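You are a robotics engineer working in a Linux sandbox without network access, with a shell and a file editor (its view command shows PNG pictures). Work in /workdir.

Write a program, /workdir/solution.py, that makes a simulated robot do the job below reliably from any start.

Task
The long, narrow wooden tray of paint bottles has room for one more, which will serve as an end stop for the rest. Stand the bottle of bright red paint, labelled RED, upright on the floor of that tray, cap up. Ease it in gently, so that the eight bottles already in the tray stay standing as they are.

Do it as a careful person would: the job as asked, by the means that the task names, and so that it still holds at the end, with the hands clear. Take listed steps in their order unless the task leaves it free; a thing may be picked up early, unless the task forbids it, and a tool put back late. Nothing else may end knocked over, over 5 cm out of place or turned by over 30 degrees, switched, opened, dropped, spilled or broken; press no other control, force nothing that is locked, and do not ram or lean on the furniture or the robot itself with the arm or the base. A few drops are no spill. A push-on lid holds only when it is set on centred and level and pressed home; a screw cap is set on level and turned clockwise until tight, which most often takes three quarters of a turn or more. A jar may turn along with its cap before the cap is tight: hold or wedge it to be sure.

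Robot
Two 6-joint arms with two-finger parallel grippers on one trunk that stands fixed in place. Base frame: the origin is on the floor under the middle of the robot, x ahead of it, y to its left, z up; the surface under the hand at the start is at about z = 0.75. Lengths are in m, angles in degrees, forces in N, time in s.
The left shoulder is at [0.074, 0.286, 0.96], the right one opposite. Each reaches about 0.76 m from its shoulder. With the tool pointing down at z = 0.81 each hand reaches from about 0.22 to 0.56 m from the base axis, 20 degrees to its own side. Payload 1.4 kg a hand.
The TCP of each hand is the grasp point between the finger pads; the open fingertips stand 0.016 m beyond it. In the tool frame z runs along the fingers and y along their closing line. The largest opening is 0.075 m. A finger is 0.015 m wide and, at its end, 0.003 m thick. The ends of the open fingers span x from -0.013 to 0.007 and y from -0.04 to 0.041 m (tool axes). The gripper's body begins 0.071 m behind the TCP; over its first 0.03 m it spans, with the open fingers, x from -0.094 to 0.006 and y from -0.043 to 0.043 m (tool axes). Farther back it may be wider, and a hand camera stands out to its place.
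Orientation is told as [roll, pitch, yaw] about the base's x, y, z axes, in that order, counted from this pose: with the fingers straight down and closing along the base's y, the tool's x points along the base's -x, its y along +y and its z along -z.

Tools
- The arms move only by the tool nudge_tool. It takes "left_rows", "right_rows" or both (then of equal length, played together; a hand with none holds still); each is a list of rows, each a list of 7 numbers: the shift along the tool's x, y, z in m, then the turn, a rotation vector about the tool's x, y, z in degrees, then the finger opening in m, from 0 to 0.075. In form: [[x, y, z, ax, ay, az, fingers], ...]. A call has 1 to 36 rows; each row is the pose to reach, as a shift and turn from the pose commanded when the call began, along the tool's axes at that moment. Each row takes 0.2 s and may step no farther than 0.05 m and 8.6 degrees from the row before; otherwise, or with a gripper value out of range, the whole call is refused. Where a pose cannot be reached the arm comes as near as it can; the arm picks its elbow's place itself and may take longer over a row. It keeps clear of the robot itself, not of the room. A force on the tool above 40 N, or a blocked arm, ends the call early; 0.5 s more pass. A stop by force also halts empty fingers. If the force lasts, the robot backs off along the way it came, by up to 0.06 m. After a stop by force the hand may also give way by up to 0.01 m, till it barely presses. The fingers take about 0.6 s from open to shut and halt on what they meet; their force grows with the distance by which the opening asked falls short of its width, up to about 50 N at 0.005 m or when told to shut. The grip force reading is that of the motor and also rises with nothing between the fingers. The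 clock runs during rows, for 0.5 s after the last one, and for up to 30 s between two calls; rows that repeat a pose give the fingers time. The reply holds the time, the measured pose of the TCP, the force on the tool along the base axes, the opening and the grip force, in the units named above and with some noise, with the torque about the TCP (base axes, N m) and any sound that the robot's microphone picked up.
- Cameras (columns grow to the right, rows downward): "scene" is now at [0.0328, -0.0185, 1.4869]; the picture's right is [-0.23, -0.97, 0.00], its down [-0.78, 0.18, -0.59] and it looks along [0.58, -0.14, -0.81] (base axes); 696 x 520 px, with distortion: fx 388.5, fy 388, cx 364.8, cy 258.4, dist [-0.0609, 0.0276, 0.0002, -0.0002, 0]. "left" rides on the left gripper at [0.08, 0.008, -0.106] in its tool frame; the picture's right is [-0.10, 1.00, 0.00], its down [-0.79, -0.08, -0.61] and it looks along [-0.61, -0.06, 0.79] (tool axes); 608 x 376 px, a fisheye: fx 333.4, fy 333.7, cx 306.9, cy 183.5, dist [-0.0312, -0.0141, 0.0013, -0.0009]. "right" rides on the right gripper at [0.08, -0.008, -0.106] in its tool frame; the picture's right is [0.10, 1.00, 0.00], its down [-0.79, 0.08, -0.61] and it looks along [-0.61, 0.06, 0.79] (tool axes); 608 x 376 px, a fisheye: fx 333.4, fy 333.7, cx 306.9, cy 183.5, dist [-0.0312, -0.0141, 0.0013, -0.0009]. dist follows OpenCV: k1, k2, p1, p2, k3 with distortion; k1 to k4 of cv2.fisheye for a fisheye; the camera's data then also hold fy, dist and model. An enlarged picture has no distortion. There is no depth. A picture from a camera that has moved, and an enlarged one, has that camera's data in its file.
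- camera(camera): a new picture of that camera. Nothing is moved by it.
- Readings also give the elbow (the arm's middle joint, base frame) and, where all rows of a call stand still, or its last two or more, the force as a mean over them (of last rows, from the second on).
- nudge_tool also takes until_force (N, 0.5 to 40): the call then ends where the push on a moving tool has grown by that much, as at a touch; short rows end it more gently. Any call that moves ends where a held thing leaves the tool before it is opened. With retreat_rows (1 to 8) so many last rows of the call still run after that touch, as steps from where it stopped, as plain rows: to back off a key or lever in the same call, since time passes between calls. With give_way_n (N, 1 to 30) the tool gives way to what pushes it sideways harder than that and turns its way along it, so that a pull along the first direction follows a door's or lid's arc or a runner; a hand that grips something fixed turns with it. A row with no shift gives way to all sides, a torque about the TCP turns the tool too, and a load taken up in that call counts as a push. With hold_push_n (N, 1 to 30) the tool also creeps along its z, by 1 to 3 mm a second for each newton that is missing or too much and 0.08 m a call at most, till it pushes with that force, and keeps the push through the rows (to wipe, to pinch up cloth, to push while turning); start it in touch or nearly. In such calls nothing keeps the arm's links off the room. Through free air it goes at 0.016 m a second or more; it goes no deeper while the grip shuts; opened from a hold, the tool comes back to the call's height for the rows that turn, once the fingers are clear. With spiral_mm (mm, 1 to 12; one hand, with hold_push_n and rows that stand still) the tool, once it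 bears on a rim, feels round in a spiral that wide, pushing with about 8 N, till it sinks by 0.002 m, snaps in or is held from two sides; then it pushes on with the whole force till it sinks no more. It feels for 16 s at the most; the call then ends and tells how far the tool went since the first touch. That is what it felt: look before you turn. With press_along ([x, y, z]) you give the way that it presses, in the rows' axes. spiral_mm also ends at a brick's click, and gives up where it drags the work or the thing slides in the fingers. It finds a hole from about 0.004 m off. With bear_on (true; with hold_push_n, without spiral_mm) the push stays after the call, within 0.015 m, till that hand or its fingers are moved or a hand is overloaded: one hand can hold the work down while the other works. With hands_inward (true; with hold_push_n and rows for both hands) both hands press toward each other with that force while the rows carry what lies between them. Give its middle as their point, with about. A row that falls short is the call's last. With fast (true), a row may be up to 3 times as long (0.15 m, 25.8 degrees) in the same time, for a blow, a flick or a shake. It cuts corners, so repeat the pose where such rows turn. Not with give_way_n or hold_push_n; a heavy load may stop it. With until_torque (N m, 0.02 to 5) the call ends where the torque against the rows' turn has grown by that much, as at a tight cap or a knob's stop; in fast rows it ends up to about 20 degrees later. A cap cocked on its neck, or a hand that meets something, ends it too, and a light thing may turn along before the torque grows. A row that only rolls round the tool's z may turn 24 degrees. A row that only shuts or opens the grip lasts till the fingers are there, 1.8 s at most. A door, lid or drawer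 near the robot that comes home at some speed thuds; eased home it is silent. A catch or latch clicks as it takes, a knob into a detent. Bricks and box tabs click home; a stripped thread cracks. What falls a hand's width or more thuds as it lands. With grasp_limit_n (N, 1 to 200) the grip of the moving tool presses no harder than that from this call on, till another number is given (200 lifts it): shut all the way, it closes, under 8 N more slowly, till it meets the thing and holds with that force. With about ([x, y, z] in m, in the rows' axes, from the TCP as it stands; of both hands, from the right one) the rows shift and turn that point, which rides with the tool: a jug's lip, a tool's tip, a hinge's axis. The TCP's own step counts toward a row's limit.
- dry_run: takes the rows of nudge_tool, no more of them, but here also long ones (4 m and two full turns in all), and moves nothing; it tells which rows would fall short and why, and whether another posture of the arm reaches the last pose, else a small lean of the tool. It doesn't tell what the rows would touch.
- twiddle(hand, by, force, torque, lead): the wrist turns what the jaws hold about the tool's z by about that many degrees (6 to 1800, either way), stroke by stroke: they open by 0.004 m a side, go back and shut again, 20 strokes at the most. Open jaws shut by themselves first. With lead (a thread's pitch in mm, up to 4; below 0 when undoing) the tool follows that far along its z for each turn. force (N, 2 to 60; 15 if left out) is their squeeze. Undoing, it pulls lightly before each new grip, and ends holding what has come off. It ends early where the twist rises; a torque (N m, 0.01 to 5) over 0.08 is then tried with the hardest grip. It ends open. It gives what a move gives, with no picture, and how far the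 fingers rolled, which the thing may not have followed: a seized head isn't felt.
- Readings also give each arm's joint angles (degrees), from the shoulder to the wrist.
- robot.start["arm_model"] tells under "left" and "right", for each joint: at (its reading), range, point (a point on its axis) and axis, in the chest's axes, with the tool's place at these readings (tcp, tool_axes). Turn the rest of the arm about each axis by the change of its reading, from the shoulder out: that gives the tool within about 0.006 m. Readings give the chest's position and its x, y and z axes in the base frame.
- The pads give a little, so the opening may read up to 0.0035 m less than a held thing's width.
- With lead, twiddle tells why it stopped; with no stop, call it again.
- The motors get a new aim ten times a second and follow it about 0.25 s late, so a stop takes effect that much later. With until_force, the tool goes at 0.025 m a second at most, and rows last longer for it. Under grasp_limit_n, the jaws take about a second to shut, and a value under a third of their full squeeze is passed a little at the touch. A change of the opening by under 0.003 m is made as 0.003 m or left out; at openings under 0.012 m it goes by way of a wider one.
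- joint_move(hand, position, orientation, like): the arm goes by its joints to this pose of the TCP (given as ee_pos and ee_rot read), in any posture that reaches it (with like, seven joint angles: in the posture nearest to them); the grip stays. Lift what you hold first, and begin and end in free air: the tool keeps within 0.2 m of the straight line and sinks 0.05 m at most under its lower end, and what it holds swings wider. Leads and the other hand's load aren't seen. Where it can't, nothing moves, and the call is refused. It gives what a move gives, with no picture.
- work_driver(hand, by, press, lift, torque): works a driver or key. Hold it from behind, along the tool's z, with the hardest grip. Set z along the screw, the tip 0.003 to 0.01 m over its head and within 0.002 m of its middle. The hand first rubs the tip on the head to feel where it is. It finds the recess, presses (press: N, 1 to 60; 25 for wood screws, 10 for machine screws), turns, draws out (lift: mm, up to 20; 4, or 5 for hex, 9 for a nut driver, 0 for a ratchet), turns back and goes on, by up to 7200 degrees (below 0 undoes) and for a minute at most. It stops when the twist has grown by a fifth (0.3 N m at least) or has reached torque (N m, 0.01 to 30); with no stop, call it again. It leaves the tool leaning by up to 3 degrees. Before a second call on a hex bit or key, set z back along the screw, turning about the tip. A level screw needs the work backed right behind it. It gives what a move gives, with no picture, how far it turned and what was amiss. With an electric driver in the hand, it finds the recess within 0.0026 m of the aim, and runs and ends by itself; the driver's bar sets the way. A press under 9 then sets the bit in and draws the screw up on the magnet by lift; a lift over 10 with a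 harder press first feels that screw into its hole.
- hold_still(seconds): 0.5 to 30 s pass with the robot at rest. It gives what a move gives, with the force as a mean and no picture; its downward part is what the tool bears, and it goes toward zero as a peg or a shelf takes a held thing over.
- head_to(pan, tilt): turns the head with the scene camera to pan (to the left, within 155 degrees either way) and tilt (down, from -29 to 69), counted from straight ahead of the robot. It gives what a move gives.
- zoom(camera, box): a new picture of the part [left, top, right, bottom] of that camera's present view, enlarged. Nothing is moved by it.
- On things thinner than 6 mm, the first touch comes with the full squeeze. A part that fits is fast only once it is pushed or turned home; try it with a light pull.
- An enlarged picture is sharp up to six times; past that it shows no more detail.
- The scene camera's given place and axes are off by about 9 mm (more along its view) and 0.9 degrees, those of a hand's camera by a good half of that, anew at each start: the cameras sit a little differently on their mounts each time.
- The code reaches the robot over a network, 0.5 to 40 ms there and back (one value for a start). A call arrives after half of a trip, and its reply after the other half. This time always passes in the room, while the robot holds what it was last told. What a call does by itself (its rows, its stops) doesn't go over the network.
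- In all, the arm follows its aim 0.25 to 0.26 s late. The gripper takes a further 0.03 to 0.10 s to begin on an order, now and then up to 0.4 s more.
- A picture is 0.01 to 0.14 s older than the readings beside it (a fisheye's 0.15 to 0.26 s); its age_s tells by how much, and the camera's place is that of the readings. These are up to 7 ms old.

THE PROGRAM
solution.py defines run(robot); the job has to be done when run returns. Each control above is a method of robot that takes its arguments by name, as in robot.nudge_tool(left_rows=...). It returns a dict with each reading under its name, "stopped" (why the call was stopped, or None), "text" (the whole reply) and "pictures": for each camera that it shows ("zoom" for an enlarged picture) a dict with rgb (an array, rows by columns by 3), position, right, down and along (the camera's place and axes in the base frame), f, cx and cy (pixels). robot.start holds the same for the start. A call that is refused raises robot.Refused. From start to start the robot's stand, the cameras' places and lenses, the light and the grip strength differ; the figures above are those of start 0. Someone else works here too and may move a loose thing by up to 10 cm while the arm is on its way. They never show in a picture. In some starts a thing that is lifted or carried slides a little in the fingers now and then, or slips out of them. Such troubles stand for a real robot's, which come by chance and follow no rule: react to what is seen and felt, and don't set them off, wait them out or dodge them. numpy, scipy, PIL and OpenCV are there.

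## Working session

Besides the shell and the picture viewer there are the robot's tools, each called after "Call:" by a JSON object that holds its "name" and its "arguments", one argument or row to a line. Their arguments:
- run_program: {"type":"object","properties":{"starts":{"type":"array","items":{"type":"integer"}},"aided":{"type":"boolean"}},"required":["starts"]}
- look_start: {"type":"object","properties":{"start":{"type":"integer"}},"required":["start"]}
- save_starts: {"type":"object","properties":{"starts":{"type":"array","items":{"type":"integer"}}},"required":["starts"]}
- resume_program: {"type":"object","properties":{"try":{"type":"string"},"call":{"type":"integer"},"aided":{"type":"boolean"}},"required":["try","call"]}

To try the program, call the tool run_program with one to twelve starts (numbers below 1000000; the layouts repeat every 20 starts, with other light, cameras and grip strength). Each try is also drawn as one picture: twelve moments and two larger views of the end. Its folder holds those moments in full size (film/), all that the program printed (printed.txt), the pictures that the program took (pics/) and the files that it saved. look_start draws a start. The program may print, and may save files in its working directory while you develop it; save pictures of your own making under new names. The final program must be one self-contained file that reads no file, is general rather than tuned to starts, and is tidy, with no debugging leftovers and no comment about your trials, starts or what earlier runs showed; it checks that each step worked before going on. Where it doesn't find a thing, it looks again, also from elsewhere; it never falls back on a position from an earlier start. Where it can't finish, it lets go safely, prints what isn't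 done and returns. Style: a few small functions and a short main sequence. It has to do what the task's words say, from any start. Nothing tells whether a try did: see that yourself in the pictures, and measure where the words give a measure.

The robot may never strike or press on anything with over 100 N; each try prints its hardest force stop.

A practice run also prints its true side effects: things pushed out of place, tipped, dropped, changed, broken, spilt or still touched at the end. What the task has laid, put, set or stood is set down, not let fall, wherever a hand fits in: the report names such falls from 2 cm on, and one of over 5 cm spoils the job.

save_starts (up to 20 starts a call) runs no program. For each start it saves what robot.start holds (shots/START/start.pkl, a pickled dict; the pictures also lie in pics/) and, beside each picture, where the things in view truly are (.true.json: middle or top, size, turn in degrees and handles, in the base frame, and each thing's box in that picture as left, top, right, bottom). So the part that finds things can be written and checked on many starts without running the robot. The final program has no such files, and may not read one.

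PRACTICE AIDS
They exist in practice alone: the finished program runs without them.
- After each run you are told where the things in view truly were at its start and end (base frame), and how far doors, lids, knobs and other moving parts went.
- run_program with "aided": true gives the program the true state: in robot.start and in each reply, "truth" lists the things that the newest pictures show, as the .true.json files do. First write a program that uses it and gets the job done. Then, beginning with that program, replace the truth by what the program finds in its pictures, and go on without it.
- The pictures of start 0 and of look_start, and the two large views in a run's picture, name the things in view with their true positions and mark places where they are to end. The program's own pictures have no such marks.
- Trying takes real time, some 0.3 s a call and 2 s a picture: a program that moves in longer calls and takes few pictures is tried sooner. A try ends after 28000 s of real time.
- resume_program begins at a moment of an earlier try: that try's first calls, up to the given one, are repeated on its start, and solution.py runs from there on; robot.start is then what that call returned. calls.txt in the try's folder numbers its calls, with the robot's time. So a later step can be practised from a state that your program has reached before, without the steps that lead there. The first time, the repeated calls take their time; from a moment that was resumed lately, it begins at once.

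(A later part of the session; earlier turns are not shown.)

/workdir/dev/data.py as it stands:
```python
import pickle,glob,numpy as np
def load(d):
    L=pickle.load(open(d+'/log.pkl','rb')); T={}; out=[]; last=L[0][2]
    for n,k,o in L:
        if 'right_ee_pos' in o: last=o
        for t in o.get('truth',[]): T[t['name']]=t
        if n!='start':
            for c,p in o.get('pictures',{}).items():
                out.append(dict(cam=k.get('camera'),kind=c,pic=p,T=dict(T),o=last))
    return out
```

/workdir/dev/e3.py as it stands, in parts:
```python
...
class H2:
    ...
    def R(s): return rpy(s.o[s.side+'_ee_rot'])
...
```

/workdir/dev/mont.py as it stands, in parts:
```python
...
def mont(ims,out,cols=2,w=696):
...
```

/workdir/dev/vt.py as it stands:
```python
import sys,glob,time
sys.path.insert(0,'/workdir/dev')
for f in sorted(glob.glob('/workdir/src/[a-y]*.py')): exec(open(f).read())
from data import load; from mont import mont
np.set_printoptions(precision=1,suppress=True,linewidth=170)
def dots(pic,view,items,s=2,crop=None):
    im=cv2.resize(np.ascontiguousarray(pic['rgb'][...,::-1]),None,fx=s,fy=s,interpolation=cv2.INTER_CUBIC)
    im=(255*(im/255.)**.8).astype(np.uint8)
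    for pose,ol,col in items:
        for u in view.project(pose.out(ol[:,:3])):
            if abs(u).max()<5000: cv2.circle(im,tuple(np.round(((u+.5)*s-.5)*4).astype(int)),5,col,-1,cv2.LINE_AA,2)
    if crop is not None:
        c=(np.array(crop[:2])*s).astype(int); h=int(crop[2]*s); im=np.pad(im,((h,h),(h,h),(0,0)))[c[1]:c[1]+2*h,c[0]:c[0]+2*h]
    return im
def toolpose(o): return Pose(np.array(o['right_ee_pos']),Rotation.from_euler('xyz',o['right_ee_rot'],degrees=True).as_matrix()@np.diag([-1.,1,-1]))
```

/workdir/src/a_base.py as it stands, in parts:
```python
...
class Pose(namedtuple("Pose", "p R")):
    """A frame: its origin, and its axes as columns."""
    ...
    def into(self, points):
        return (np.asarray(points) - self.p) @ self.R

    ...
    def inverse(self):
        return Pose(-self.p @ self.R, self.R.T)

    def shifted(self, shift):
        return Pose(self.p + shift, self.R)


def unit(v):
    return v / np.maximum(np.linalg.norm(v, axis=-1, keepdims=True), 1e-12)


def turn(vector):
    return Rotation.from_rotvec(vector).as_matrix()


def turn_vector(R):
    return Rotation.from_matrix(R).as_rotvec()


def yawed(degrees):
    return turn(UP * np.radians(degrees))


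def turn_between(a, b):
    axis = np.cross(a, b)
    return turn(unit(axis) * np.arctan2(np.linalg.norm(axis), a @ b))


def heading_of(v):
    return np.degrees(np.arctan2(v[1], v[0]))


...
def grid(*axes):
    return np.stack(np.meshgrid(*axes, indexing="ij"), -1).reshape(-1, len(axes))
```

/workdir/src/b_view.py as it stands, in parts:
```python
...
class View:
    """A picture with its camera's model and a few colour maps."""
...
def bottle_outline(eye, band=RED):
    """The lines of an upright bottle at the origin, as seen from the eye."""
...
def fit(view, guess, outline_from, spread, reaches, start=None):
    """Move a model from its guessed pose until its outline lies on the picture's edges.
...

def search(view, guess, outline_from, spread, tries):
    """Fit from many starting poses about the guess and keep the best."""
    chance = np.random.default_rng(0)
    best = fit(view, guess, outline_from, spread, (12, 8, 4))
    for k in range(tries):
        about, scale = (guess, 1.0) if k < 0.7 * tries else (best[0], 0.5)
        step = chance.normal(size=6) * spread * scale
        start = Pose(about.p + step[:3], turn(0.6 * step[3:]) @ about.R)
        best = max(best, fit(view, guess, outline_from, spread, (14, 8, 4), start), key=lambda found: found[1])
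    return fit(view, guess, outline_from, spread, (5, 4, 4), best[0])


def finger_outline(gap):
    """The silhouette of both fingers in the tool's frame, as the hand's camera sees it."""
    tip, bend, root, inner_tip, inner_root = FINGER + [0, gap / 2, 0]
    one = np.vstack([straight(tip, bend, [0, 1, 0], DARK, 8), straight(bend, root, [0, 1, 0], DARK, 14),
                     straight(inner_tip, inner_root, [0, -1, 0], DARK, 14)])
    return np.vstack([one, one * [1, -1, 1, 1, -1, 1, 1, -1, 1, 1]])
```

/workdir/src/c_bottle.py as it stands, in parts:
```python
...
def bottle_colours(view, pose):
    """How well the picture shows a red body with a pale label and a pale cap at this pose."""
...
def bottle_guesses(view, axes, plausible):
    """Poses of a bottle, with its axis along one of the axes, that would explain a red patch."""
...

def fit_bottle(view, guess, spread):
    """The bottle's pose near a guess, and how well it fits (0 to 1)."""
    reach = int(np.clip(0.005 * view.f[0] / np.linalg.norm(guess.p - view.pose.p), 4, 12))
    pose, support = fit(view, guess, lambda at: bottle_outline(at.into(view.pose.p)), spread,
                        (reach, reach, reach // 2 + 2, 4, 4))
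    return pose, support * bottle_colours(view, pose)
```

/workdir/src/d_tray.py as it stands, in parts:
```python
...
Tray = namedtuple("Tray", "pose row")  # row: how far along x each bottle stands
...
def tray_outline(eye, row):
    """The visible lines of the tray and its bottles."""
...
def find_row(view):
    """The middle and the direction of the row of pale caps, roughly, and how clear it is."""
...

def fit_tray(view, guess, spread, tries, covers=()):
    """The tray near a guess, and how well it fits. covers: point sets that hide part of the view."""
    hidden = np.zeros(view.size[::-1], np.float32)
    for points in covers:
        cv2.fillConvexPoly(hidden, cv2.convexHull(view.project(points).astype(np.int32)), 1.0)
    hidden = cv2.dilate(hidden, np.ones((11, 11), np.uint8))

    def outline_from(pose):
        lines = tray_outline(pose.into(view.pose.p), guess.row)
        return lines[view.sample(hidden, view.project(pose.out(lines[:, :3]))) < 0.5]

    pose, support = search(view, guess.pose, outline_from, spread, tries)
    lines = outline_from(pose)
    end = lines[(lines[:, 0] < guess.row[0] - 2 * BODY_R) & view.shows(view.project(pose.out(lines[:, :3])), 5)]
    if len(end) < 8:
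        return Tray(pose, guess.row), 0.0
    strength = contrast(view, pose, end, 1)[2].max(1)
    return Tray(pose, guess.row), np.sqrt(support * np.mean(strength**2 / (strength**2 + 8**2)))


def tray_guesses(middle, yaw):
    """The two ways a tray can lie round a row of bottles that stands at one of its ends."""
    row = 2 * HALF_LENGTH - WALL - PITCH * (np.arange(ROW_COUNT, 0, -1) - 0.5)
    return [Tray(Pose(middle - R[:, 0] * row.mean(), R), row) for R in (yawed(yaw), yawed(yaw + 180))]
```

View /tmp/a.png

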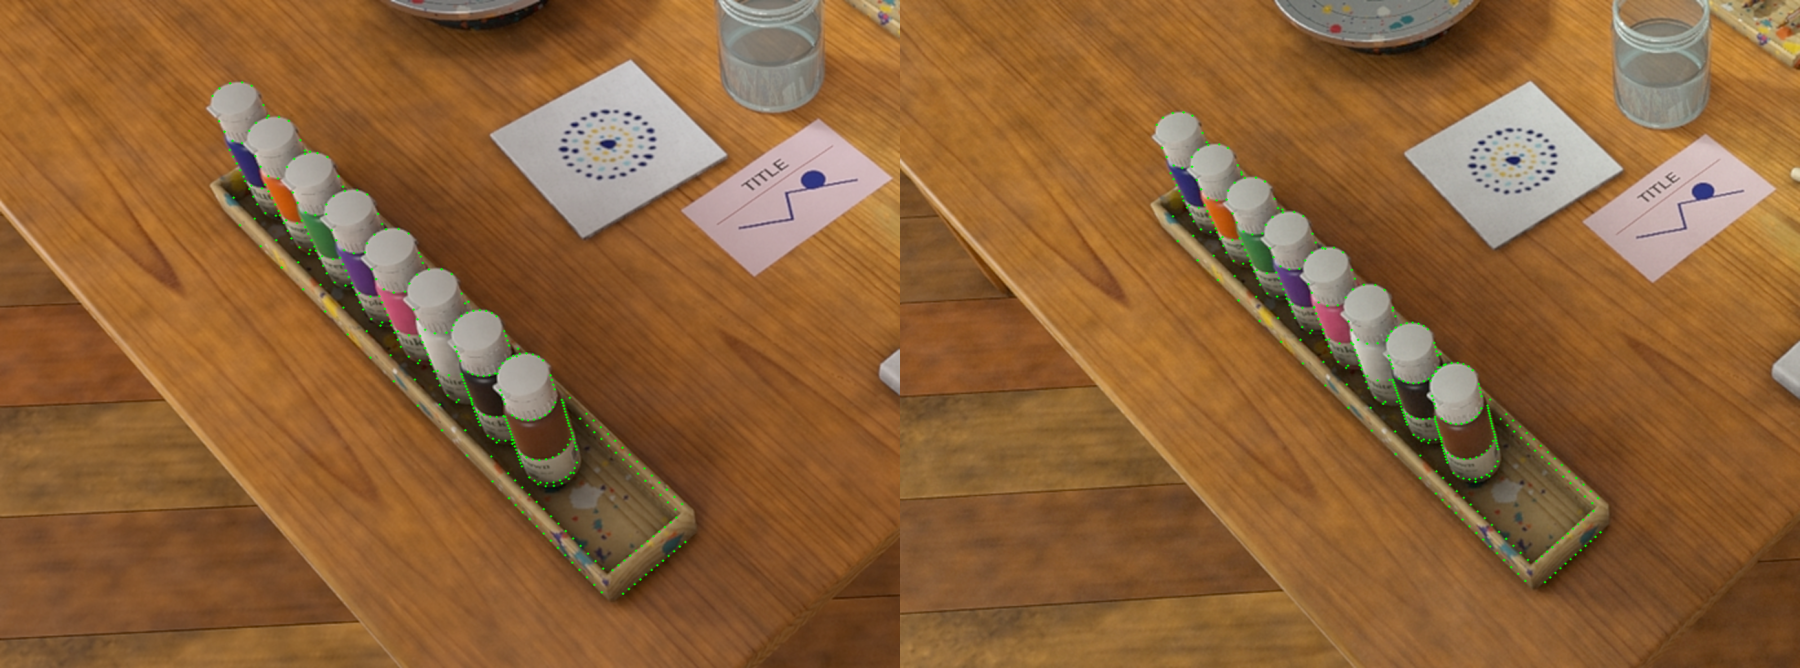

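```bash
cd /workdir && cat > dev/t8.py <<'E'
exec(open('/workdir/dev/vt.py').read())
np.set_printoptions(precision=1)
I=Pose(np.zeros(3),np.eye(3)); sp=np.array([.005,.004,.004,.006,.006,.006])
def hand_cover(gap):
    f=np.vstack([FINGER+[0,gap/2,0],[[0.006,0.05,-0.07],[-0.06,0.05,-0.07]]])
    return np.vstack([f,f*[1,-1,1]])
def bottle_cover():
    a=np.arange(0,6.28,.5); return np.array([[BODY_R*np.cos(t),BODY_R*np.sin(t),h] for t in a for h in (0,CAP_HIGH)])
ims=[]
for s in (1,3,4,5,6,7,8,9):
    D=load(f'runs/005_start{s}')
    v=View(D[0]['pic']); sc,mid,yaw=find_row(v); z=View(D[2]['pic'])
    tr0,q=max([fit_tray(z,g,[.012,.012,.006,.012,.012,.03],12) for g in tray_guesses(mid,yaw)],key=lambda f:f[1])
    tr0=Tray(Pose(tr0.pose.p*[1,1,0]+UP*TABLE,yawed(heading_of(tr0.pose.R[:,0]))),tr0.row)
    d=D[4]; v=View(d['pic']); v.pose=toolpose(d['o']).inverse()*v.pose
    f,q=search(v,I,lambda p:finger_outline(.075),sp,12)
    iv=[i for i,d in enumerate(D) if d['cam']=='right' and d['kind']=='zoom'][0]
    br=np.array(D[0]['T']['brown paint bottle']['centre']); tt=Pose(br-[0,0,.047]-yawed(45)[:,0]*.0955,yawed(45))
    tr=tr0; print('start',s)
    for k in (iv-3,iv-2,iv-1,iv+1,iv+2,iv+3,iv+4,iv+6,iv+8):
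        d=D[k]; T=toolpose(d['o']); v=View(d['pic']); v.pose=T*f.inverse()*T.inverse()*v.pose
        t=time.time()
        g=bottle_guesses(v,[UP],lambda o,r,dist,a:dist)[0][1]; b,qb=fit_bottle(v,g,[.02,.02,.02,.1,.1,.1])
        cov=[T.out(hand_cover(.029)),b.out(bottle_cover())]
        if k<iv: new,q=fit_tray(v,tr0,[.015,.015,.012,.03,.03,.04],40,cov)
        else: new,q=fit_tray(v,tr,[.003,.003,.003,.005,.005,.008],4,cov)
        tr=new
        est=tr.pose.into(b.out([0,0,.043])); tru=tt.into(d['T']['red paint bottle']['centre'])
        print('  ',k-iv,round(float(q),2),round(float(qb),2),'true',tru*1000,'err',(est-tru)*1000,'tray',(tr.pose.out([.05,0,0])-tt.out([.05,0,0]))*1000,np.degrees(turn_vector(tr.pose.R@tt.R.T)),round(time.time()-t,1))
        if k in(iv-1,iv+2) : ims.append(dots(d['pic'],v,[(tr.pose,tray_outline(tr.pose.into(v.pose.p),tr.row),(0,255,0))],2)[:450,400:1150])
mont(ims[:12],'/tmp/a.png',3,600)
E
python3 dev/t8.py
```

```text
start 1
   -3 0.59 0.38 true [   1.5 -143.5   81. ] err [-3.7 -4.   2.5] tray [-3.9  2.5 -4.7] [-0.2  0.8  1.9] 0.6
   -2 0.58 0.36 true [  18.4 -109.6   83. ] err [-2.5 -2.6  0.8] tray [-2.6  0.5 -3.5] [-0.2  0.5  2.1] 0.6
   -1 0.59 0.33 true [ 36.8 -77.1  85. ] err [ 1.3 -0.7  0.4] tray [-1.8 -2.9 -1.9] [0.4 0.1 2.4] 0.5
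   1 0.6 0.31 true [ 40.3 -39.6  84. ] err [ 0.4 -0.8 -0.4] tray [ 0.  -0.5 -0.6] [ 0.4 -0.   2.8] 0.1
   2 0.72 0.3 true [43.2  0.  82. ] err [ 1.7 -0.1  0.3] tray [ 1.2 -1.5 -1. ] [ 0.4 -0.   2.4] 0.1
   3 0.68 0.3 true [43.2  0.  78. ] err [1.6 0.9 0.9] tray [ 1.7 -2.  -1.1] [ 0.4 -0.   2.2] 0.1
   4 0.67 0.28 true [49.5  0.7 65. ] err [-0.5  1.1  0.4] tray [ 3.8 -1.  -1.5] [0.3 0.  2.2] 0.1
   6 0.68 0.22 true [49.5  0.7 56. ] err [-0.5  1.3 -0.1] tray [ 4.1 -0.6 -0.6] [0.4 0.1 2.1] 0.1
   8 0.62 0.15 true [49.5  0.7 48. ] err [-0.6  1.4 -0.3] tray [ 4.4 -0.4 -0.1] [0.4 0.2 2.1] 0.1
start 3
   -3 0.6 0.36 true [   0.  -137.9   80. ] err [-2.9 -2.8  2.2] tray [-2.9 -0.1 -7.4] [-1.7 -0.5  3.2] 0.6
   -2 0.61 0.35 true [  18.4 -108.2   84. ] err [ 2.  -0.4 -0.2] tray [-2.5 -5.2 -4.4] [-1.9 -0.5  3.4] 0.6
   -1 0.63 0.32 true [ 38.2 -70.   84. ] err [ 1.3 -0.1 -0. ] tray [ 1.9 -2.9 -1.9] [-1.5 -1.4  3.5] 0.5
   1 0.65 0.31 true [ 36.8 -34.6  84. ] err [ 1.2 -1.5 -0.1] tray [ 2.9 -0.2 -0.7] [-1.6 -1.6  3.8] 0.1
   2 0.7 0.2 true [44.6 -1.4 82. ] err [13.2  1.1 -4.9] tray [ 3.9 -1.1  1.3] [-1.5 -1.7  3.3] 0.1
   3 0.69 0.23 true [46. -0. 80.] err [ 9.6  1.3 -2.5] tray [ 4.8 -1.8  1.7] [-1.5 -1.7  3.2] 0.1
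   4 0.7 0.22 true [47.4 -0.  62. ] err [ 7.2  1.5 -2.5] tray [6.3 0.8 0.2] [-1.5 -1.6  3.1] 0.1
   6 0.67 0.3 true [48.8 -0.  55. ] err [-0.5  0.9 -0.4] tray [6.2 1.6 2.3] [-1.4 -1.5  3. ] 0.1
   8 0.62 0.26 true [48.8 -0.  47. ] err [ 0.4  1.2 -0.3] tray [6.1 1.8 2.3] [-1.4 -1.5  3. ] 0.1
start 4
   -3 0.61 0.38 true [   0.7 -145.7   81. ] err [-0.9 -1.  -0.2] tray [2.9 9.5 2.6] [ 0.2  0.3 -1.1] 0.6
   -2 0.58 0.37 true [  19.1 -110.3   83. ] err [ 0.9 -0.8  0.1] tray [1.1 8.  3.3] [ 0.4  0.2 -1. ] 0.6
   -1 0.63 0.35 true [ 36.1 -79.2  85. ] err [-0.7 -0.4 -0.5] tray [1.4 8.5 3.6] [ 0.2 -0.  -0.6] 0.5
   1 0.7 0.35 true [ 40.3 -39.6  86. ] err [-2.  -0.1 -0.7] tray [1.4 9.1 3.6] [ 0.2 -0.1 -0.4] 0.1
   2 0.69 0.33 true [45.3 -0.7 81. ] err [-0.7  0.8 -0.1] tray [0.3 8.2 4.1] [ 0.2 -0.1 -1.1] 0.1
   3 0.69 0.33 true [45.3  0.7 81. ] err [-0.4  0.9 -0.2] tray [0.5 7.8 4.2] [ 0.3 -0.1 -1.2] 0.1
   4 0.66 0.32 true [45.3  0.7 61. ] err [0.5 1.2 0.2] tray [0.4 7.1 3.7] [ 0.4 -0.1 -1.1] 0.1
   6 0.59 0.3 true [46.7  0.7 53. ] err [ 0.2  1.5 -1. ] tray [0.2 7.  4.5] [ 0.5 -0.  -1.1] 0.1
   8 0.53 0.22 true [48.8  1.4 47. ] err [ 0.5  1.  -1.1] tray [-0.5  6.6  4.6] [ 0.5  0.  -1.2] 0.1
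start 5
   -3 0.67 0.61 true [   5.  -147.1   81. ] err [-3.  -4.  -0.3] tray [-3.8  2.8 -3.3] [-0.1  3.5 -1.6] 0.6
   -2 0.66 0.65 true [  22. -116.   83.] err [ 0.1 -2.8  0.3] tray [-5.  -1.9 -3.8] [-0.1  3.7 -1.7] 0.5
   -1 0.61 0.63 true [ 44.6 -86.3  85. ] err [-0.4 -0.3 -0. ] tray [-5.6 -3.  -3.7] [-0.3  3.2 -1.5] 0.5
   1 0.0 0.55 true [ 43.9 -43.1  84. ] err [-1.1 -1.7  0.5] tray [-6.5 -4.4 -4.6] [-0.4  3.1 -1.4] 0.1
   2 0.0 0.66 true [45.3  0.7 83. ] err [-1.5 -2.4 -3.8] tray [-6.3 -4.9 -2.2] [-0.4  3.  -1.9] 0.1
   3 0.0 0.66 true [45.3  0.7 83. ] err [-0.3 -0.5 -3.8] tray [-6.  -7.  -2.1] [-0.3  3.  -2. ] 0.1
   4 0.0 0.64 true [45.3  0.7 59. ] err [ 5.3  0.3 -1.4] tray [ -8.1 -10.9  -3.7] [-0.3  3.  -1.9] 0.1
   6 0.0 0.64 true [44.6  0.  51. ] err [ 7.4  1.2 -3.4] tray [ -9.2 -12.7  -3. ] [-0.3  3.  -1.9] 0.1
   8 0.0 0.62 true [48.8  1.4 48. ] err [ 8.1  0.6 -4. ] tray [ -9.6 -13.3  -2.1] [-0.3  3.  -1.8] 0.1
start 6
   -3 0.59 0.48 true [   0.7 -138.6   81. ] err [-1.4 -1.5  1. ] tray [-10.7  -7.8  -4. ] [0.3 3.4 3.6] 0.6
   -2 0.62 0.44 true [  19.1 -104.7   83. ] err [-1.2 -0.5 -0.1] tray [-8.3 -9.  -4.7] [-0.   3.3  3.9] 0.6
   -1 0.62 0.41 true [ 37.5 -69.3  84. ] err [-0.5 -1.3 -0.4] tray [ -6.1 -10.   -4.4] [-0.3  2.9  3.7] 0.5
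   1 0.66 0.38 true [ 39.6 -36.1  85. ] err [-0.2 -1.4  0.1] tray [-4.3 -8.4 -5.8] [-0.4  2.8  3.9] 0.1
   2 0.6 0.4 true [43.9 -0.7 83. ] err [ 2.7 -0.6 -4. ] tray [-2.6 -9.6 -2.1] [-0.3  2.8  3.8] 0.1
   3 0.57 0.4 true [43.9  0.7 79. ] err [ 2.9 -0.9 -3.6] tray [ -2.3 -10.   -2.4] [-0.3  2.8  3.7] 0.1
   4 0.56 0.37 true [48.8  1.4 62. ] err [ 3.5 -0.6 -2.6] tray [ -1.3 -10.9  -3.2] [-0.3  2.8  3.6] 0.1
   6 0.61 0.32 true [48.1  0.7 51. ] err [-0.7  1.1 -0. ] tray [ 1.7 -8.3 -5.5] [-0.4  2.9  3.4] 0.1
   8 0.61 0.28 true [50.2  1.4 47. ] err [-0.6  0.9  0.1] tray [ 2.1 -8.3 -5.7] [-0.4  2.9  3.3] 0.1
start 7
   -3 0.63 0.4 true [  -1.4 -146.4   82. ] err [-2.7 -3.7  1.5] tray [-5.3 -2.  -9.2] [-2.1 -0.9  3.6] 0.6
   -2 0.64 0.38 true [  17.7 -113.1   86. ] err [-2.1 -1.3  0.2] tray [-1.2 -4.2 -7.1] [-2.5 -1.4  3.8] 0.6
   -1 0.64 0.37 true [ 34.  -78.5  84. ] err [-0.3 -0.4 -0.4] tray [ 1.8 -3.  -4.2] [-1.7 -2.   3.7] 0.5
   1 0.63 0.36 true [ 41.1 -37.5  83. ] err [-0.5  0.6  0.8] tray [ 5.3 -2.2 -3.7] [-1.8 -2.2  3.9] 0.1
   2 0.69 0.37 true [46.7  0.7 83. ] err [ 1.9 -0.8  0.6] tray [ 4.7 -1.7 -0.6] [-1.8 -2.2  3.5] 0.1
   3 0.69 0.36 true [46.   1.4 80. ] err [2.  0.8 3.1] tray [ 6.8 -3.5 -2.9] [-1.8 -2.2  3.3] 0.1
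   4 0.67 0.34 true [43.9  0.7 61. ] err [1.3 1.6 2.7] tray [ 8.  -3.1 -3.3] [-1.8 -2.2  3.1] 0.1
   6 0.65 0.33 true [43.9  0.7 52. ] err [-0.7  1.4 -0.1] tray [ 8.2 -1.2 -0.4] [-1.7 -2.1  3. ] 0.1
   8 0.63 0.25 true [46.   1.4 47. ] err [-1.1  0.9 -0.3] tray [ 8.2 -0.9 -0.3] [-1.7 -2.1  3. ] 0.1
start 8
   -3 0.61 0.42 true [   3.6 -147.1   81. ] err [-2.1 -3.8  1.2] tray [  5.6  -5.3 -16.7] [-2.8  4.  -1.6] 0.6
   -2 0.53 0.43 true [  22. -116.   83.] err [ -8.8 -11.6 -21.5] tray [9.2 5.8 5.5] [-3.   2.6 -2.2] 0.6
   -1 0.45 0.41 true [ 41.8 -87.7  85. ] err [ -5.1  -6.9 -23.9] tray [ 9.4  0.4 10.3] [-3.   2.4 -2.2] 0.5
   1 0.36 0.4 true [ 45.3 -40.3  83. ] err [ -6.5  -5.2 -22.3] tray [10.8 -2.7 10.3] [-3.   2.4 -2.5] 0.1
   2 0.37 0.4 true [44.6  0.  83. ] err [ -9.6  -4.7 -25.6] tray [13.7 -1.5 13.8] [-2.7  2.2 -2.1] 0.1
   3 0.36 0.41 true [44.6  0.  79. ] err [-11.4  -3.8 -24.8] tray [15.3 -1.4 14.3] [-2.6  2.1 -1.9] 0.1
   4 0.4 0.39 true [46.7  0.7 63. ] err [-12.7  -3.8 -24.1] tray [17.1  0.4 12.2] [-2.6  2.2 -2.1] 0.1
   6 0.47 0.38 true [46.7  0.7 54. ] err [-10.1  -3.8 -21.3] tray [15.  -0.5  9.9] [-2.5  2.2 -1.7] 0.1
   8 0.55 0.26 true [46.7  0.7 48. ] err [ -5.2  -3.2 -25.4] tray [12.3 -3.2 13.8] [-2.5  2.2 -1.5] 0.1
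start 9
   -3 0.56 0.36 true [  -2.1 -140.    80. ] err [ 3.1  1.2 -0.7] tray [4.2 6.2 5.6] [ 1.5  0.9 -2.7] 0.6
   -2 0.61 0.22 true [  19.1 -106.1   83. ] err [ 3.4 -0.  -2.6] tray [3.6 9.4 4.7] [ 1.4  0.8 -2.7] 0.5
   -1 0.65 0.34 true [ 37.5 -73.5  84. ] err [-2.3  0.  -1.1] tray [1.5 9.8 5.1] [ 1.3  0.6 -2.1] 0.5
   1 0.61 0.32 true [ 41.8 -32.5  84. ] err [-2.6 -0.5  1.2] tray [1.  8.4 3.8] [ 1.3  0.7 -2. ] 0.1
   2 0.65 0.21 true [43.9 -0.7 83. ] err [ 6.1  0.3 -5.7] tray [0.5 8.4 4.1] [ 1.3  0.7 -2.7] 0.1
   3 0.64 0.31 true [42.5 -0.7 78. ] err [-2.8  0.1  0.7] tray [0.3 7.9 3.3] [ 1.3  0.7 -2.9] 0.1
   4 0.61 0.21 true [50.2 -0.  64. ] err [ 5.8  2.5 -4.7] tray [-1.4  6.3  4.4] [ 1.4  0.6 -3. ] 0.1
   6 0.63 0.18 true [50.2 -0.  55. ] err [ 7.   3.1 -5. ] tray [-1.9  5.9  4.6] [ 1.5  0.6 -3. ] 0.1
   8 0.57 0.14 true [50.2 -0.  47. ] err [ 5.2  2.6 -3.7] tray [-1.8  5.1  5.1] [ 1.6  0.6 -3.1] 0.1
```

View /tmp/a.png

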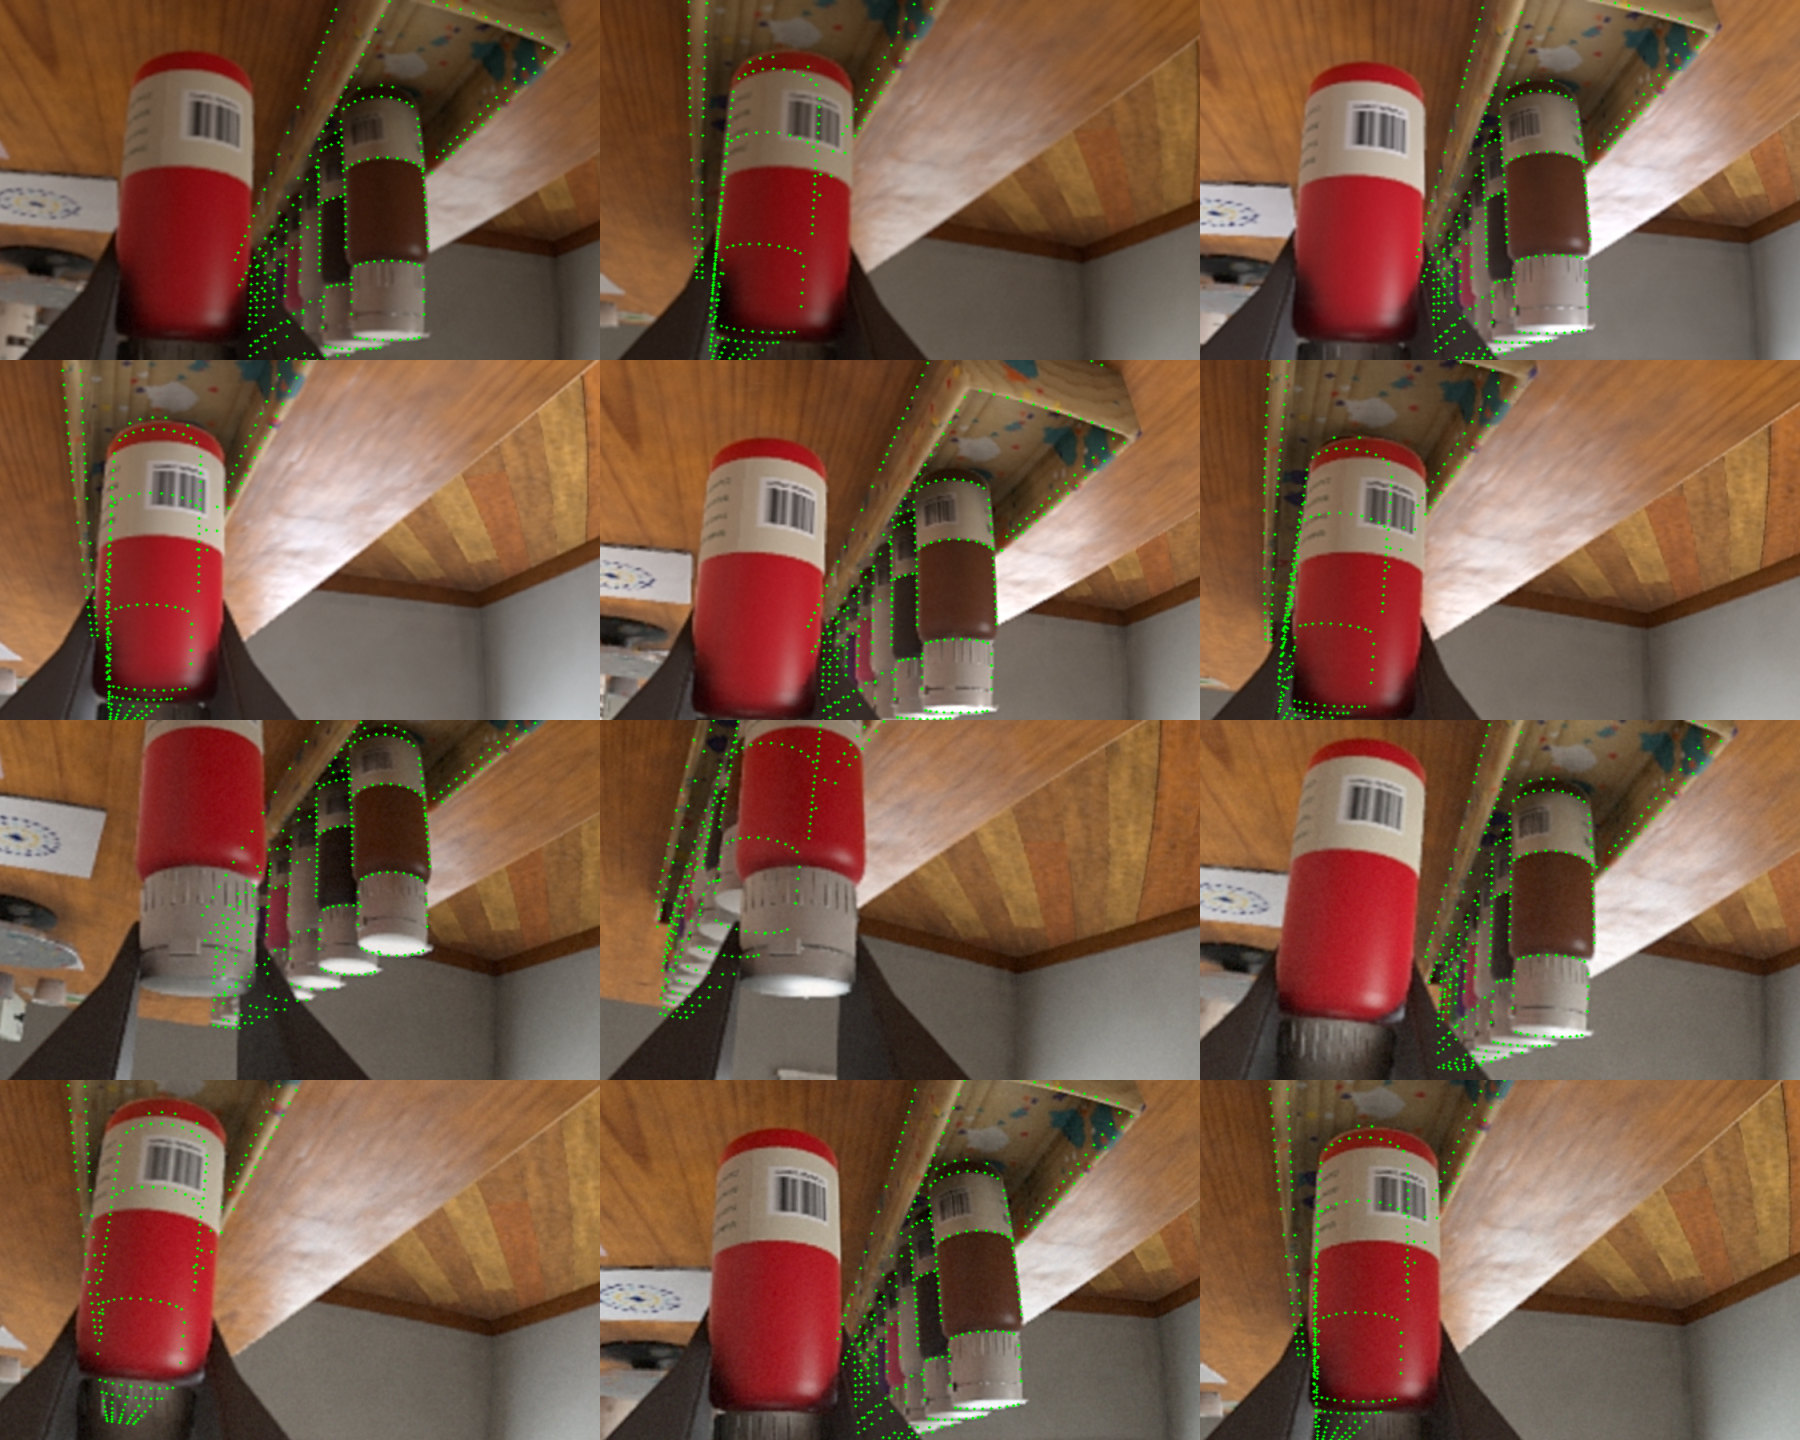

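```bash
cd /workdir && python3 - <<'E'
s=open('src/b_view.py').read()
a=s.index('def search('); b=s.index('def finger_outline')
s=s[:a]+'''def search(view, guess, outline_from, spread, radius):
    """Fit from a grid of starts across the line of sight, then from starts round the best one."""
    def best_of(starts):
        return max((fit(view, guess, outline_from, spread, (12, 7, 4), start) for start in starts), key=lambda f: f[1])

    sight = guess.p - view.pose.p
    across = turn_between(UP, unit(sight))[:, :2] * 14 * np.linalg.norm(sight) / view.f[0]
    count = round(radius / np.linalg.norm(across[:, 0]))
    best = best_of(guess.shifted(across @ k) for k in grid(*[range(-count, count + 1)] * 2))[0]
    steps = np.vstack([np.zeros(6), 0.5 * np.diag(spread), -0.5 * np.diag(spread)])
    best = best_of(Pose(best.p + step[:3], turn(step[3:]) @ best.R) for step in steps)[0]
    return fit(view, guess, outline_from, spread, (5, 4, 4), best)


'''+s[b:]
open('src/b_view.py','w').write(s)
s=open('src/d_tray.py').read()
s=s.replace('spread, tries, covers','spread, radius, covers').replace('outline_from, spread, tries)','outline_from, spread, radius)')
open('src/d_tray.py','w').write(s)
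s=open('src/c_bottle.py').read()
a=s.index('def fit_bottle(')
s=s[:a]+'''def fit_bottle(view, guess, spread):
    """The bottle's pose near a guess, and how well it fits (0 to 1)."""
    pose, support = search(view, guess, lambda at: bottle_outline(at.into(view.pose.p)), spread, 0.0)
    return pose, support * min(bottle_colours(view, pose) / 0.35, 1)


'''
open('src/c_bottle.py','w').write(s)
E
cat > dev/t8.py <<'E'
exec(open('/workdir/dev/vt.py').read())
np.set_printoptions(precision=1)
I=Pose(np.zeros(3),np.eye(3)); sp=np.array([.005,.004,.004,.006,.006,.006])
def hand_cover(gap):
    f=np.vstack([FINGER+[0,gap/2,0],[[0.006,0.05,-0.07],[-0.06,0.05,-0.07]]])
    return np.vstack([f,f*[1,-1,1]])
def bottle_cover():
    a=np.arange(0,6.28,.5); return np.array([[BODY_R*np.cos(t),BODY_R*np.sin(t),h] for t in a for h in (0,CAP_HIGH)])
ims=[]
for s in (1,3,4,5,6,7,8,9):
    D=load(f'runs/005_start{s}')
    v=View(D[0]['pic']); sc,mid,yaw=find_row(v); z=View(D[2]['pic'])
    F=[fit_tray(z,g,[.012,.012,.006,.012,.012,.03],.02) for g in tray_guesses(mid,yaw)]
    tr0,q0=max(F,key=lambda f:f[1])
    tr0=Tray(Pose(tr0.pose.p*[1,1,0]+UP*TABLE,yawed(heading_of(tr0.pose.R[:,0]))),tr0.row)
    d=D[4]; v=View(d['pic']); v.pose=toolpose(d['o']).inverse()*v.pose
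    f,q=search(v,I,lambda p:finger_outline(.075),sp,.011)
    iv=[i for i,d in enumerate(D) if d['cam']=='right' and d['kind']=='zoom'][0]
    br=np.array(D[0]['T']['brown paint bottle']['centre']); tt=Pose(br-[0,0,.047]-yawed(45)[:,0]*.0955,yawed(45))
    tr=tr0; print('start',s,[round(float(x[1]),2) for x in F],f.p*1000,round(q,2))
    for k in (iv-5,iv-4,iv-3,iv-2,iv-1,iv+2,iv+4,iv+8):
        d=D[k]; T=toolpose(d['o']); v=View(d['pic']); v.pose=T*f.inverse()*T.inverse()*v.pose
        t=time.time()
        g=bottle_guesses(v,[UP],lambda o,r,dist,a:dist)[0][1]; b,qb=fit_bottle(v,g,np.array([.015,.015,.015,.1,.1,.1]))
        cov=[T.out(hand_cover(.029)),b.out(bottle_cover())]
        if k<iv: new,q=fit_tray(v,tr0,[.02,.02,.015,.05,.05,.05],.03,cov)
        else: new,q=fit_tray(v,tr,[.003,.002,.0015,.005,.005,.008],0,cov)
        tr=new
        est=tr.pose.into(b.out([0,0,.043])); tru=tt.into(d['T']['red paint bottle']['centre'])
        H=T.inverse()*b
        print('  ',k-iv,round(float(q),2),round(float(qb),2),'err',(est-tru)*1000,'tray',(tr.pose.out([.05,0,0])-tt.out([.05,0,0]))*1000,np.degrees(turn_vector(tr.pose.R@tt.R.T)),'H',H.p*1000,'tilt',np.degrees(tr.pose.R.T@b.R[:,2])[:2],d['T']['red paint bottle']['tilt'],round(time.time()-t,1))
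E
python3 dev/t8.py
```

```text
start 1 [0.72, 0.43] [ 2.   0.6 -3.5] 0.84
   -5 0.58 0.66 err [-6.  -8.2  1.9] tray [-6.8  6.2 -6. ] [-0.5  0.9  1.8] H [38.6 -0.1 45.7] tilt [-0.5  0.6] 1 0.8
   -4 0.56 0.64 err [-5.1 -6.2  2.9] tray [-6.2  4.4 -5.7] [-0.2  1.2  2. ] H [38.6 -0.  45.7] tilt [-0.6  1. ] 1 0.9
   -3 0.59 0.66 err [-1.9 -2.1  1.7] tray [-4.8 -0.3 -3.3] [-0.1  1.2  2.1] H [39.   0.  45.3] tilt [-0.4  1. ] 1 0.9
   -2 0.58 0.61 err [-2.3 -2.   0.5] tray [-2.6 -0.3 -3.2] [-0.2  0.6  2.2] H [39.1 -0.  45.3] tilt [-0.1  0.6] 1 1.2
   -1 0.6 0.58 err [ 1.3 -0.6  0.4] tray [-1.8 -2.9 -1.9] [0.4 0.1 2.4] H [39.1 -0.  44.8] tilt [0.8 0.9] 1 1.2
   2 0.71 0.56 err [4.3 0.1 0.5] tray [-0.7 -3.4 -1.2] [0.5 0.1 2.3] H [39.4 -0.1 45.1] tilt [1.4 1.1] 1 0.2
   4 0.64 0.56 err [3.8 1.2 0.5] tray [ 0.9 -4.  -1.7] [0.4 0.2 2.2] H [39.4 -0.3 45. ] tilt [0.4 1.2] 1 0.2
   8 0.6 0.44 err [-0.3  1.4 -0.4] tray [ 4.2 -0.7  0. ] [0.4 0.3 2.1] H [38.9 -0.5 45. ] tilt [0.1 1.1] 1 0.2
start 3 [0.73, 0.45] [-1.3 -4.5  1.8] 0.9
   -5 0.62 0.66 err [-4.8 -5.2  5. ] tray [ -7.4   1.7 -12.8] [-1.6  0.3  2.9] H [37.2 -1.3 44.7] tilt [-0.1  0.3] 1 0.8
   -4 0.6 0.64 err [-2.3 -4.5  2.8] tray [ -6.3  -0.4 -10.1] [-1.8  0.   3.1] H [37.6 -1.4 44.7] tilt [-0.1 -0. ] 1 0.9
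   -3 0.6 0.64 err [-2.9 -2.9  1.9] tray [-2.8 -0.2 -7.3] [-1.8 -0.5  3.2] H [37.4 -1.4 44.4] tilt [-0.4 -0.1] 1 0.9
   -2 0.61 0.62 err [ 1.6 -0.5 -0.5] tray [-2.3 -4.9 -4.4] [-2.  -0.6  3.4] H [37.7 -1.4 44.4] tilt [-0.2 -0.3] 1 1.2
   -1 0.63 0.59 err [ 1.4 -0.1 -0.3] tray [ 1.8 -3.2 -1.8] [-1.7 -1.4  3.5] H [37.7 -1.4 44.3] tilt [ 0.2 -0.5] 1 1.1
   2 0.68 0.56 err [ 6.9 -0.3  0.6] tray [ 1.8 -3.3  1. ] [-1.6 -1.5  3.3] H [37.8 -1.6 44.1] tilt [ 0.5 -0.6] 1 0.2
   4 0.61 0.55 err [2.7 0.5 1.3] tray [ 4.7 -1.   0.2] [-1.6 -1.5  3.2] H [37.8 -1.7 44.1] tilt [ 0.1 -0.4] 1 0.2
   8 0.62 0.51 err [ 0.6  1.2 -0.2] tray [5.9 1.6 2.3] [-1.5 -1.4  3.1] H [37.4 -1.3 44.5] tilt [-0.5 -0.4] 1 0.2
start 4 [0.73, 0.44] [-5.3 -3.2  1.4] 0.84
   -5 0.6 0.66 err [-0.  -1.4  0.5] tray [4.  8.5 2.8] [ 0.3  0.6 -1.2] H [37.3  0.4 43.2] tilt [-1.1  1. ] 1 0.8
   -4 0.62 0.67 err [-3.2 -4.9  2.2] tray [ 4.2 14.2  1.5] [ 0.5  0.6 -1.4] H [37.   0.3 42.7] tilt [-0.3  0.9] 1 0.9
   -3 0.61 0.67 err [-0.8 -0.9 -0.3] tray [2.8 9.4 2.8] [ 0.2  0.4 -1.1] H [37.4  0.5 43.3] tilt [-0.9  0.7] 1 0.9
   -2 0.58 0.63 err [ 1.5 -0.5  0. ] tray [0.7 7.4 3.5] [ 0.5  0.2 -1. ] H [37.3  0.2 42.7] tilt [-0.4  0.7] 1 1.3
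   -1 0.63 0.6 err [-0.7 -0.4 -0.4] tray [1.4 8.6 3.6] [ 0.2 -0.  -0.6] H [37.   0.1 43. ] tilt [0.  0.3] 1 1.2
   2 0.7 0.54 err [-0.7  0.9 -0.1] tray [0.3 8.3 4. ] [ 0.2 -0.1 -1.1] H [37.4  0.2 42.9] tilt [-0.   0.6] 1 0.2
   4 0.66 0.53 err [0.5 1.2 0.2] tray [0.4 7.1 3.7] [ 0.4 -0.1 -1.1] H [37.1  0.1 43. ] tilt [-0.2  0.4] 1 0.2
   8 0.53 0.54 err [ 0.6  0.9 -1.1] tray [-0.6  6.5  4.6] [ 0.4  0.  -1.3] H [36.7 -0.1 43.7] tilt [-1.5  0.3] 1 0.2
start 5 [0.76, 0.52] [10.1  4.3 -1.3] 0.86
   -5 0.62 0.7 err [-0.4 -2.5  0.7] tray [-1.4  4.1 -0.4] [ 0.8  4.1 -1.8] H [66.4 -1.2 70.2] tilt [-1.3  4.7] 5 0.6
   -4 0.65 0.74 err [-1.6 -3.8  1.9] tray [-4.1  4.5 -1.9] [ 0.8  4.2 -1.7] H [66.4 -1.2 70. ] tilt [-1.2  4.7] 4 0.9
   -3 0.67 0.73 err [-3.  -3.9 -0.1] tray [-3.8  2.9 -3.3] [-0.   3.5 -1.6] H [67.  -1.  69.9] tilt [-1.6  3.8] 4 0.9
   -2 0.66 0.78 err [-0.3 -2.9  0.6] tray [-4.8 -1.4 -4. ] [-0.1  3.7 -1.7] H [67.  -1.  69.9] tilt [-1.3  3.8] 4 0.8
   -1 0.6 0.76 err [-0.4 -0.2 -0. ] tray [-5.7 -3.1 -3.7] [-0.2  3.3 -1.5] H [66.9 -1.2 69.8] tilt [-1.2  3.7] 4 0.8
   2 0.0 0.79 err [-3.5 -2.6 -3.2] tray [-5.3 -3.3 -3. ] [-0.3  3.2 -1.9] H [67.1 -1.2 69.5] tilt [-1.3  3.8] 4 0.2
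   4 0.0 0.78 err [-1.3 -0.2 -1.2] tray [-3.7 -6.1 -4.1] [-0.3  3.1 -2. ] H [67.3 -1.  69.4] tilt [-1.5  3.5] 4 0.2
   8 0.55 0.75 err [-0.5  0.5  0. ] tray [-3.7 -7.5 -6.4] [-0.5  3.  -1.7] H [67.1 -0.9 69.5] tilt [-2.  3.] 5 0.2
start 6 [0.71, 0.47] [ 1.5 -6.9  0.4] 0.89
   -5 0.59 0.7 err [-5.6 -7.1 -0.9] tray [-15.8  -0.1  -3.5] [0.1 3.1 3.3] H [46.9  1.2 47.1] tilt [ 0.2 -0.1] 1 0.8
   -4 0.56 0.69 err [-2.2 -3.2  1.9] tray [-14.6  -4.7  -3.4] [0.6 3.7 3.5] H [46.8  1.  46.9] tilt [0.1 0.6] 1 0.9
   -3 0.61 0.7 err [-0.9 -0.8  0.8] tray [-10.9  -8.8  -3.5] [0.3 3.5 3.7] H [46.8  0.9 47. ] tilt [0.4 1.1] 2 0.9
   -2 0.62 0.68 err [-1.2 -0.4  0.1] tray [-8.3 -8.9 -4.8] [0.  3.4 3.9] H [46.9  0.7 46.7] tilt [0.6 1. ] 2 1.3
   -1 0.62 0.66 err [-0.4 -1.2 -0.4] tray [ -6.2 -10.1  -4.4] [-0.3  3.   3.8] H [47.   0.7 46.4] tilt [0.5 0.4] 2 1.2
   2 0.56 0.64 err [ 4.4 -0.4 -3.6] tray [ -3.9 -10.9  -2.4] [-0.2  2.9  3.6] H [46.9  0.2 46.6] tilt [1.  0.9] 2 0.2
   4 0.57 0.59 err [ 4.6 -0.4 -2.6] tray [ -2.1 -11.7  -3.1] [-0.2  3.   3.5] H [47.2  0.2 46.8] tilt [0.6 1.1] 2 0.2
   8 0.59 0.57 err [ 0.   1.  -0.2] tray [ 1.7 -8.8 -5.4] [-0.3  3.1  3.4] H [46.9  0.7 46.8] tilt [-0.4  1. ] 2 0.2
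start 7 [0.72, 0.43] [ 0.8 -0.7  1.3] 0.85
   -5 0.61 0.69 err [-5.  -6.2  5.7] tray [ -8.5   1.2 -14.5] [-1.8 -0.4  3. ] H [40.3 -1.5 43.5] tilt [-0.7  0.9] 0 0.9
   -4 0.61 0.66 err [-2.7 -3.   3.8] tray [ -5.   -2.1 -12. ] [-2.1 -0.8  3.1] H [40.3 -1.5 43.2] tilt [-0.3  0.4] 1 0.9
   -3 0.63 0.66 err [-2.7 -3.7  0.8] tray [-5.2 -2.3 -9.2] [-2.3 -1.   3.6] H [40.4 -1.4 43.1] tilt [-0.6  0.5] 0 0.9
   -2 0.64 0.63 err [-2.  -1.3 -0.1] tray [-1.1 -4.3 -7.1] [-2.6 -1.4  3.8] H [40.2 -1.6 43.2] tilt [-0.7 -0.1] 0 0.8
   -1 0.64 0.61 err [-0.4 -0.5 -0.6] tray [ 1.9 -3.1 -4.1] [-1.8 -2.   3.7] H [40.5 -1.5 43.1] tilt [ 0.4 -0.3] 1 1.1
   2 0.67 0.61 err [ 4.5 -0.6  1.4] tray [ 2.9 -3.6 -1.4] [-1.7 -2.1  3.4] H [40.5 -1.6 43.1] tilt [0.3 0. ] 1 0.2
   4 0.66 0.57 err [1.6 1.7 2.5] tray [ 7.7 -3.4 -3.1] [-1.7 -2.   3.2] H [40.3 -1.4 43. ] tilt [-0.2  0. ] 0 0.2
   8 0.63 0.53 err [-1.1  0.9 -0.2] tray [ 8.2 -1.  -0.4] [-1.7 -2.   3.1] H [39.8 -1.5 43.7] tilt [-1.1 -0.2] 0 0.2
start 8 [0.76, 0.53] [-11.2   2.1   2.5] 0.77
   -5 0.65 0.7 err [ 4.5  3.2 -1.4] tray [  3.8 -12.8 -14.9] [-2.5  4.6 -1. ] H [49.3  0.7 53.7] tilt [-0.8  0.9] 1 0.6
   -4 0.64 0.69 err [ 4.7  1.5 -1.2] tray [  3.7 -13.4 -14.3] [-2.7  4.2 -1.1] H [49.   0.8 53.8] tilt [-0.9  0.9] 1 0.9
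   -3 0.61 0.64 err [-1.8 -3.2  1. ] tray [  5.3  -5.9 -16.3] [-2.8  4.2 -1.5] H [49.1  1.  53.9] tilt [-0.8  0.9] 1 0.9
   -2 0.53 0.66 err [ -8.7 -11.5 -21.7] tray [9.1 5.6 5.6] [-3.   2.7 -2.2] H [49.1  0.5 53.8] tilt [0.2 0.1] 1 0.8
   -1 0.64 0.63 err [ 0.3 -0.1 -0.1] tray [  6.1 -10.3 -11.7] [-2.9  3.4 -1.1] H [49.1  0.9 53.6] tilt [-0.1  0.9] 1 1.2
   2 0.55 0.65 err [-1.3  0.1  0.8] tray [  8.3 -12.5 -12. ] [-3.1  3.2 -1.3] H [49.6  0.4 53.8] tilt [0.1 1.4] 2 0.2
   4 0.58 0.63 err [0.8 0.8 1.1] tray [  8.5 -14.1 -12.1] [-3.3  3.1 -1.3] H [49.2  0.7 54.1] tilt [-0.6  1. ] 1 0.2
   8 0.6 0.58 err [ 1.1  1.7 -1.4] tray [  9.5 -12.8  -9.7] [-3.4  3.  -1.3] H [48.3  0.5 54.5] tilt [-1.4  0.7] 1 0.2
start 9 [0.73, 0.43] [ 7.5 -1.7 -2.5] 0.86
   -5 0.58 0.66 err [ 1.  -1.2  1.1] tray [ 9.4 10.6  6.1] [ 1.6  1.  -3. ] H [35.8  0.5 43.6] tilt [-0.2  1.4] 1 0.9
   -4 0.58 0.66 err [1.2 0.  0.3] tray [7.1 9.6 6.4] [ 1.7  1.  -3. ] H [36.   0.6 43.5] tilt [0.1 1.2] 1 0.9
   -3 0.56 0.63 err [ 3.2  1.2 -0.4] tray [4.1 6.3 5.7] [ 1.6  1.  -2.8] H [36.3  0.5 43.5] tilt [0.  1.1] 1 1.2
   -2 0.61 0.61 err [-0.3 -0.4 -0. ] tray [3.6 9.6 4.6] [ 1.5  0.8 -2.7] H [36.2  0.2 43.4] tilt [-0.  1.] 1 1.2
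   -1 0.65 0.6 err [-2.3  0.  -0.9] tray [ 1.5 10.   5. ] [ 1.4  0.6 -2.1] H [36.6  0.6 43.3] tilt [0.3 0.7] 1 1.1
   2 0.65 0.55 err [-4.9 -0.3  0.3] tray [1.8 9.5 4.2] [ 1.4  0.6 -2.7] H [37.  -0.2 43. ] tilt [0.9 1. ] 2 0.2
   4 0.58 0.5 err [-4.1  0.7 -0.8] tray [1.6 8.9 4.5] [ 1.5  0.6 -3. ] H [36.8  0.2 43.3] tilt [0.1 0.8] 2 0.2
   8 0.58 0.5 err [ 0.1  1.  -0.3] tray [-1.4  5.5  4.9] [ 1.7  0.6 -3.1] H [37.1  0.2 42.9] tilt [0.5 1. ] 2 0.2
```

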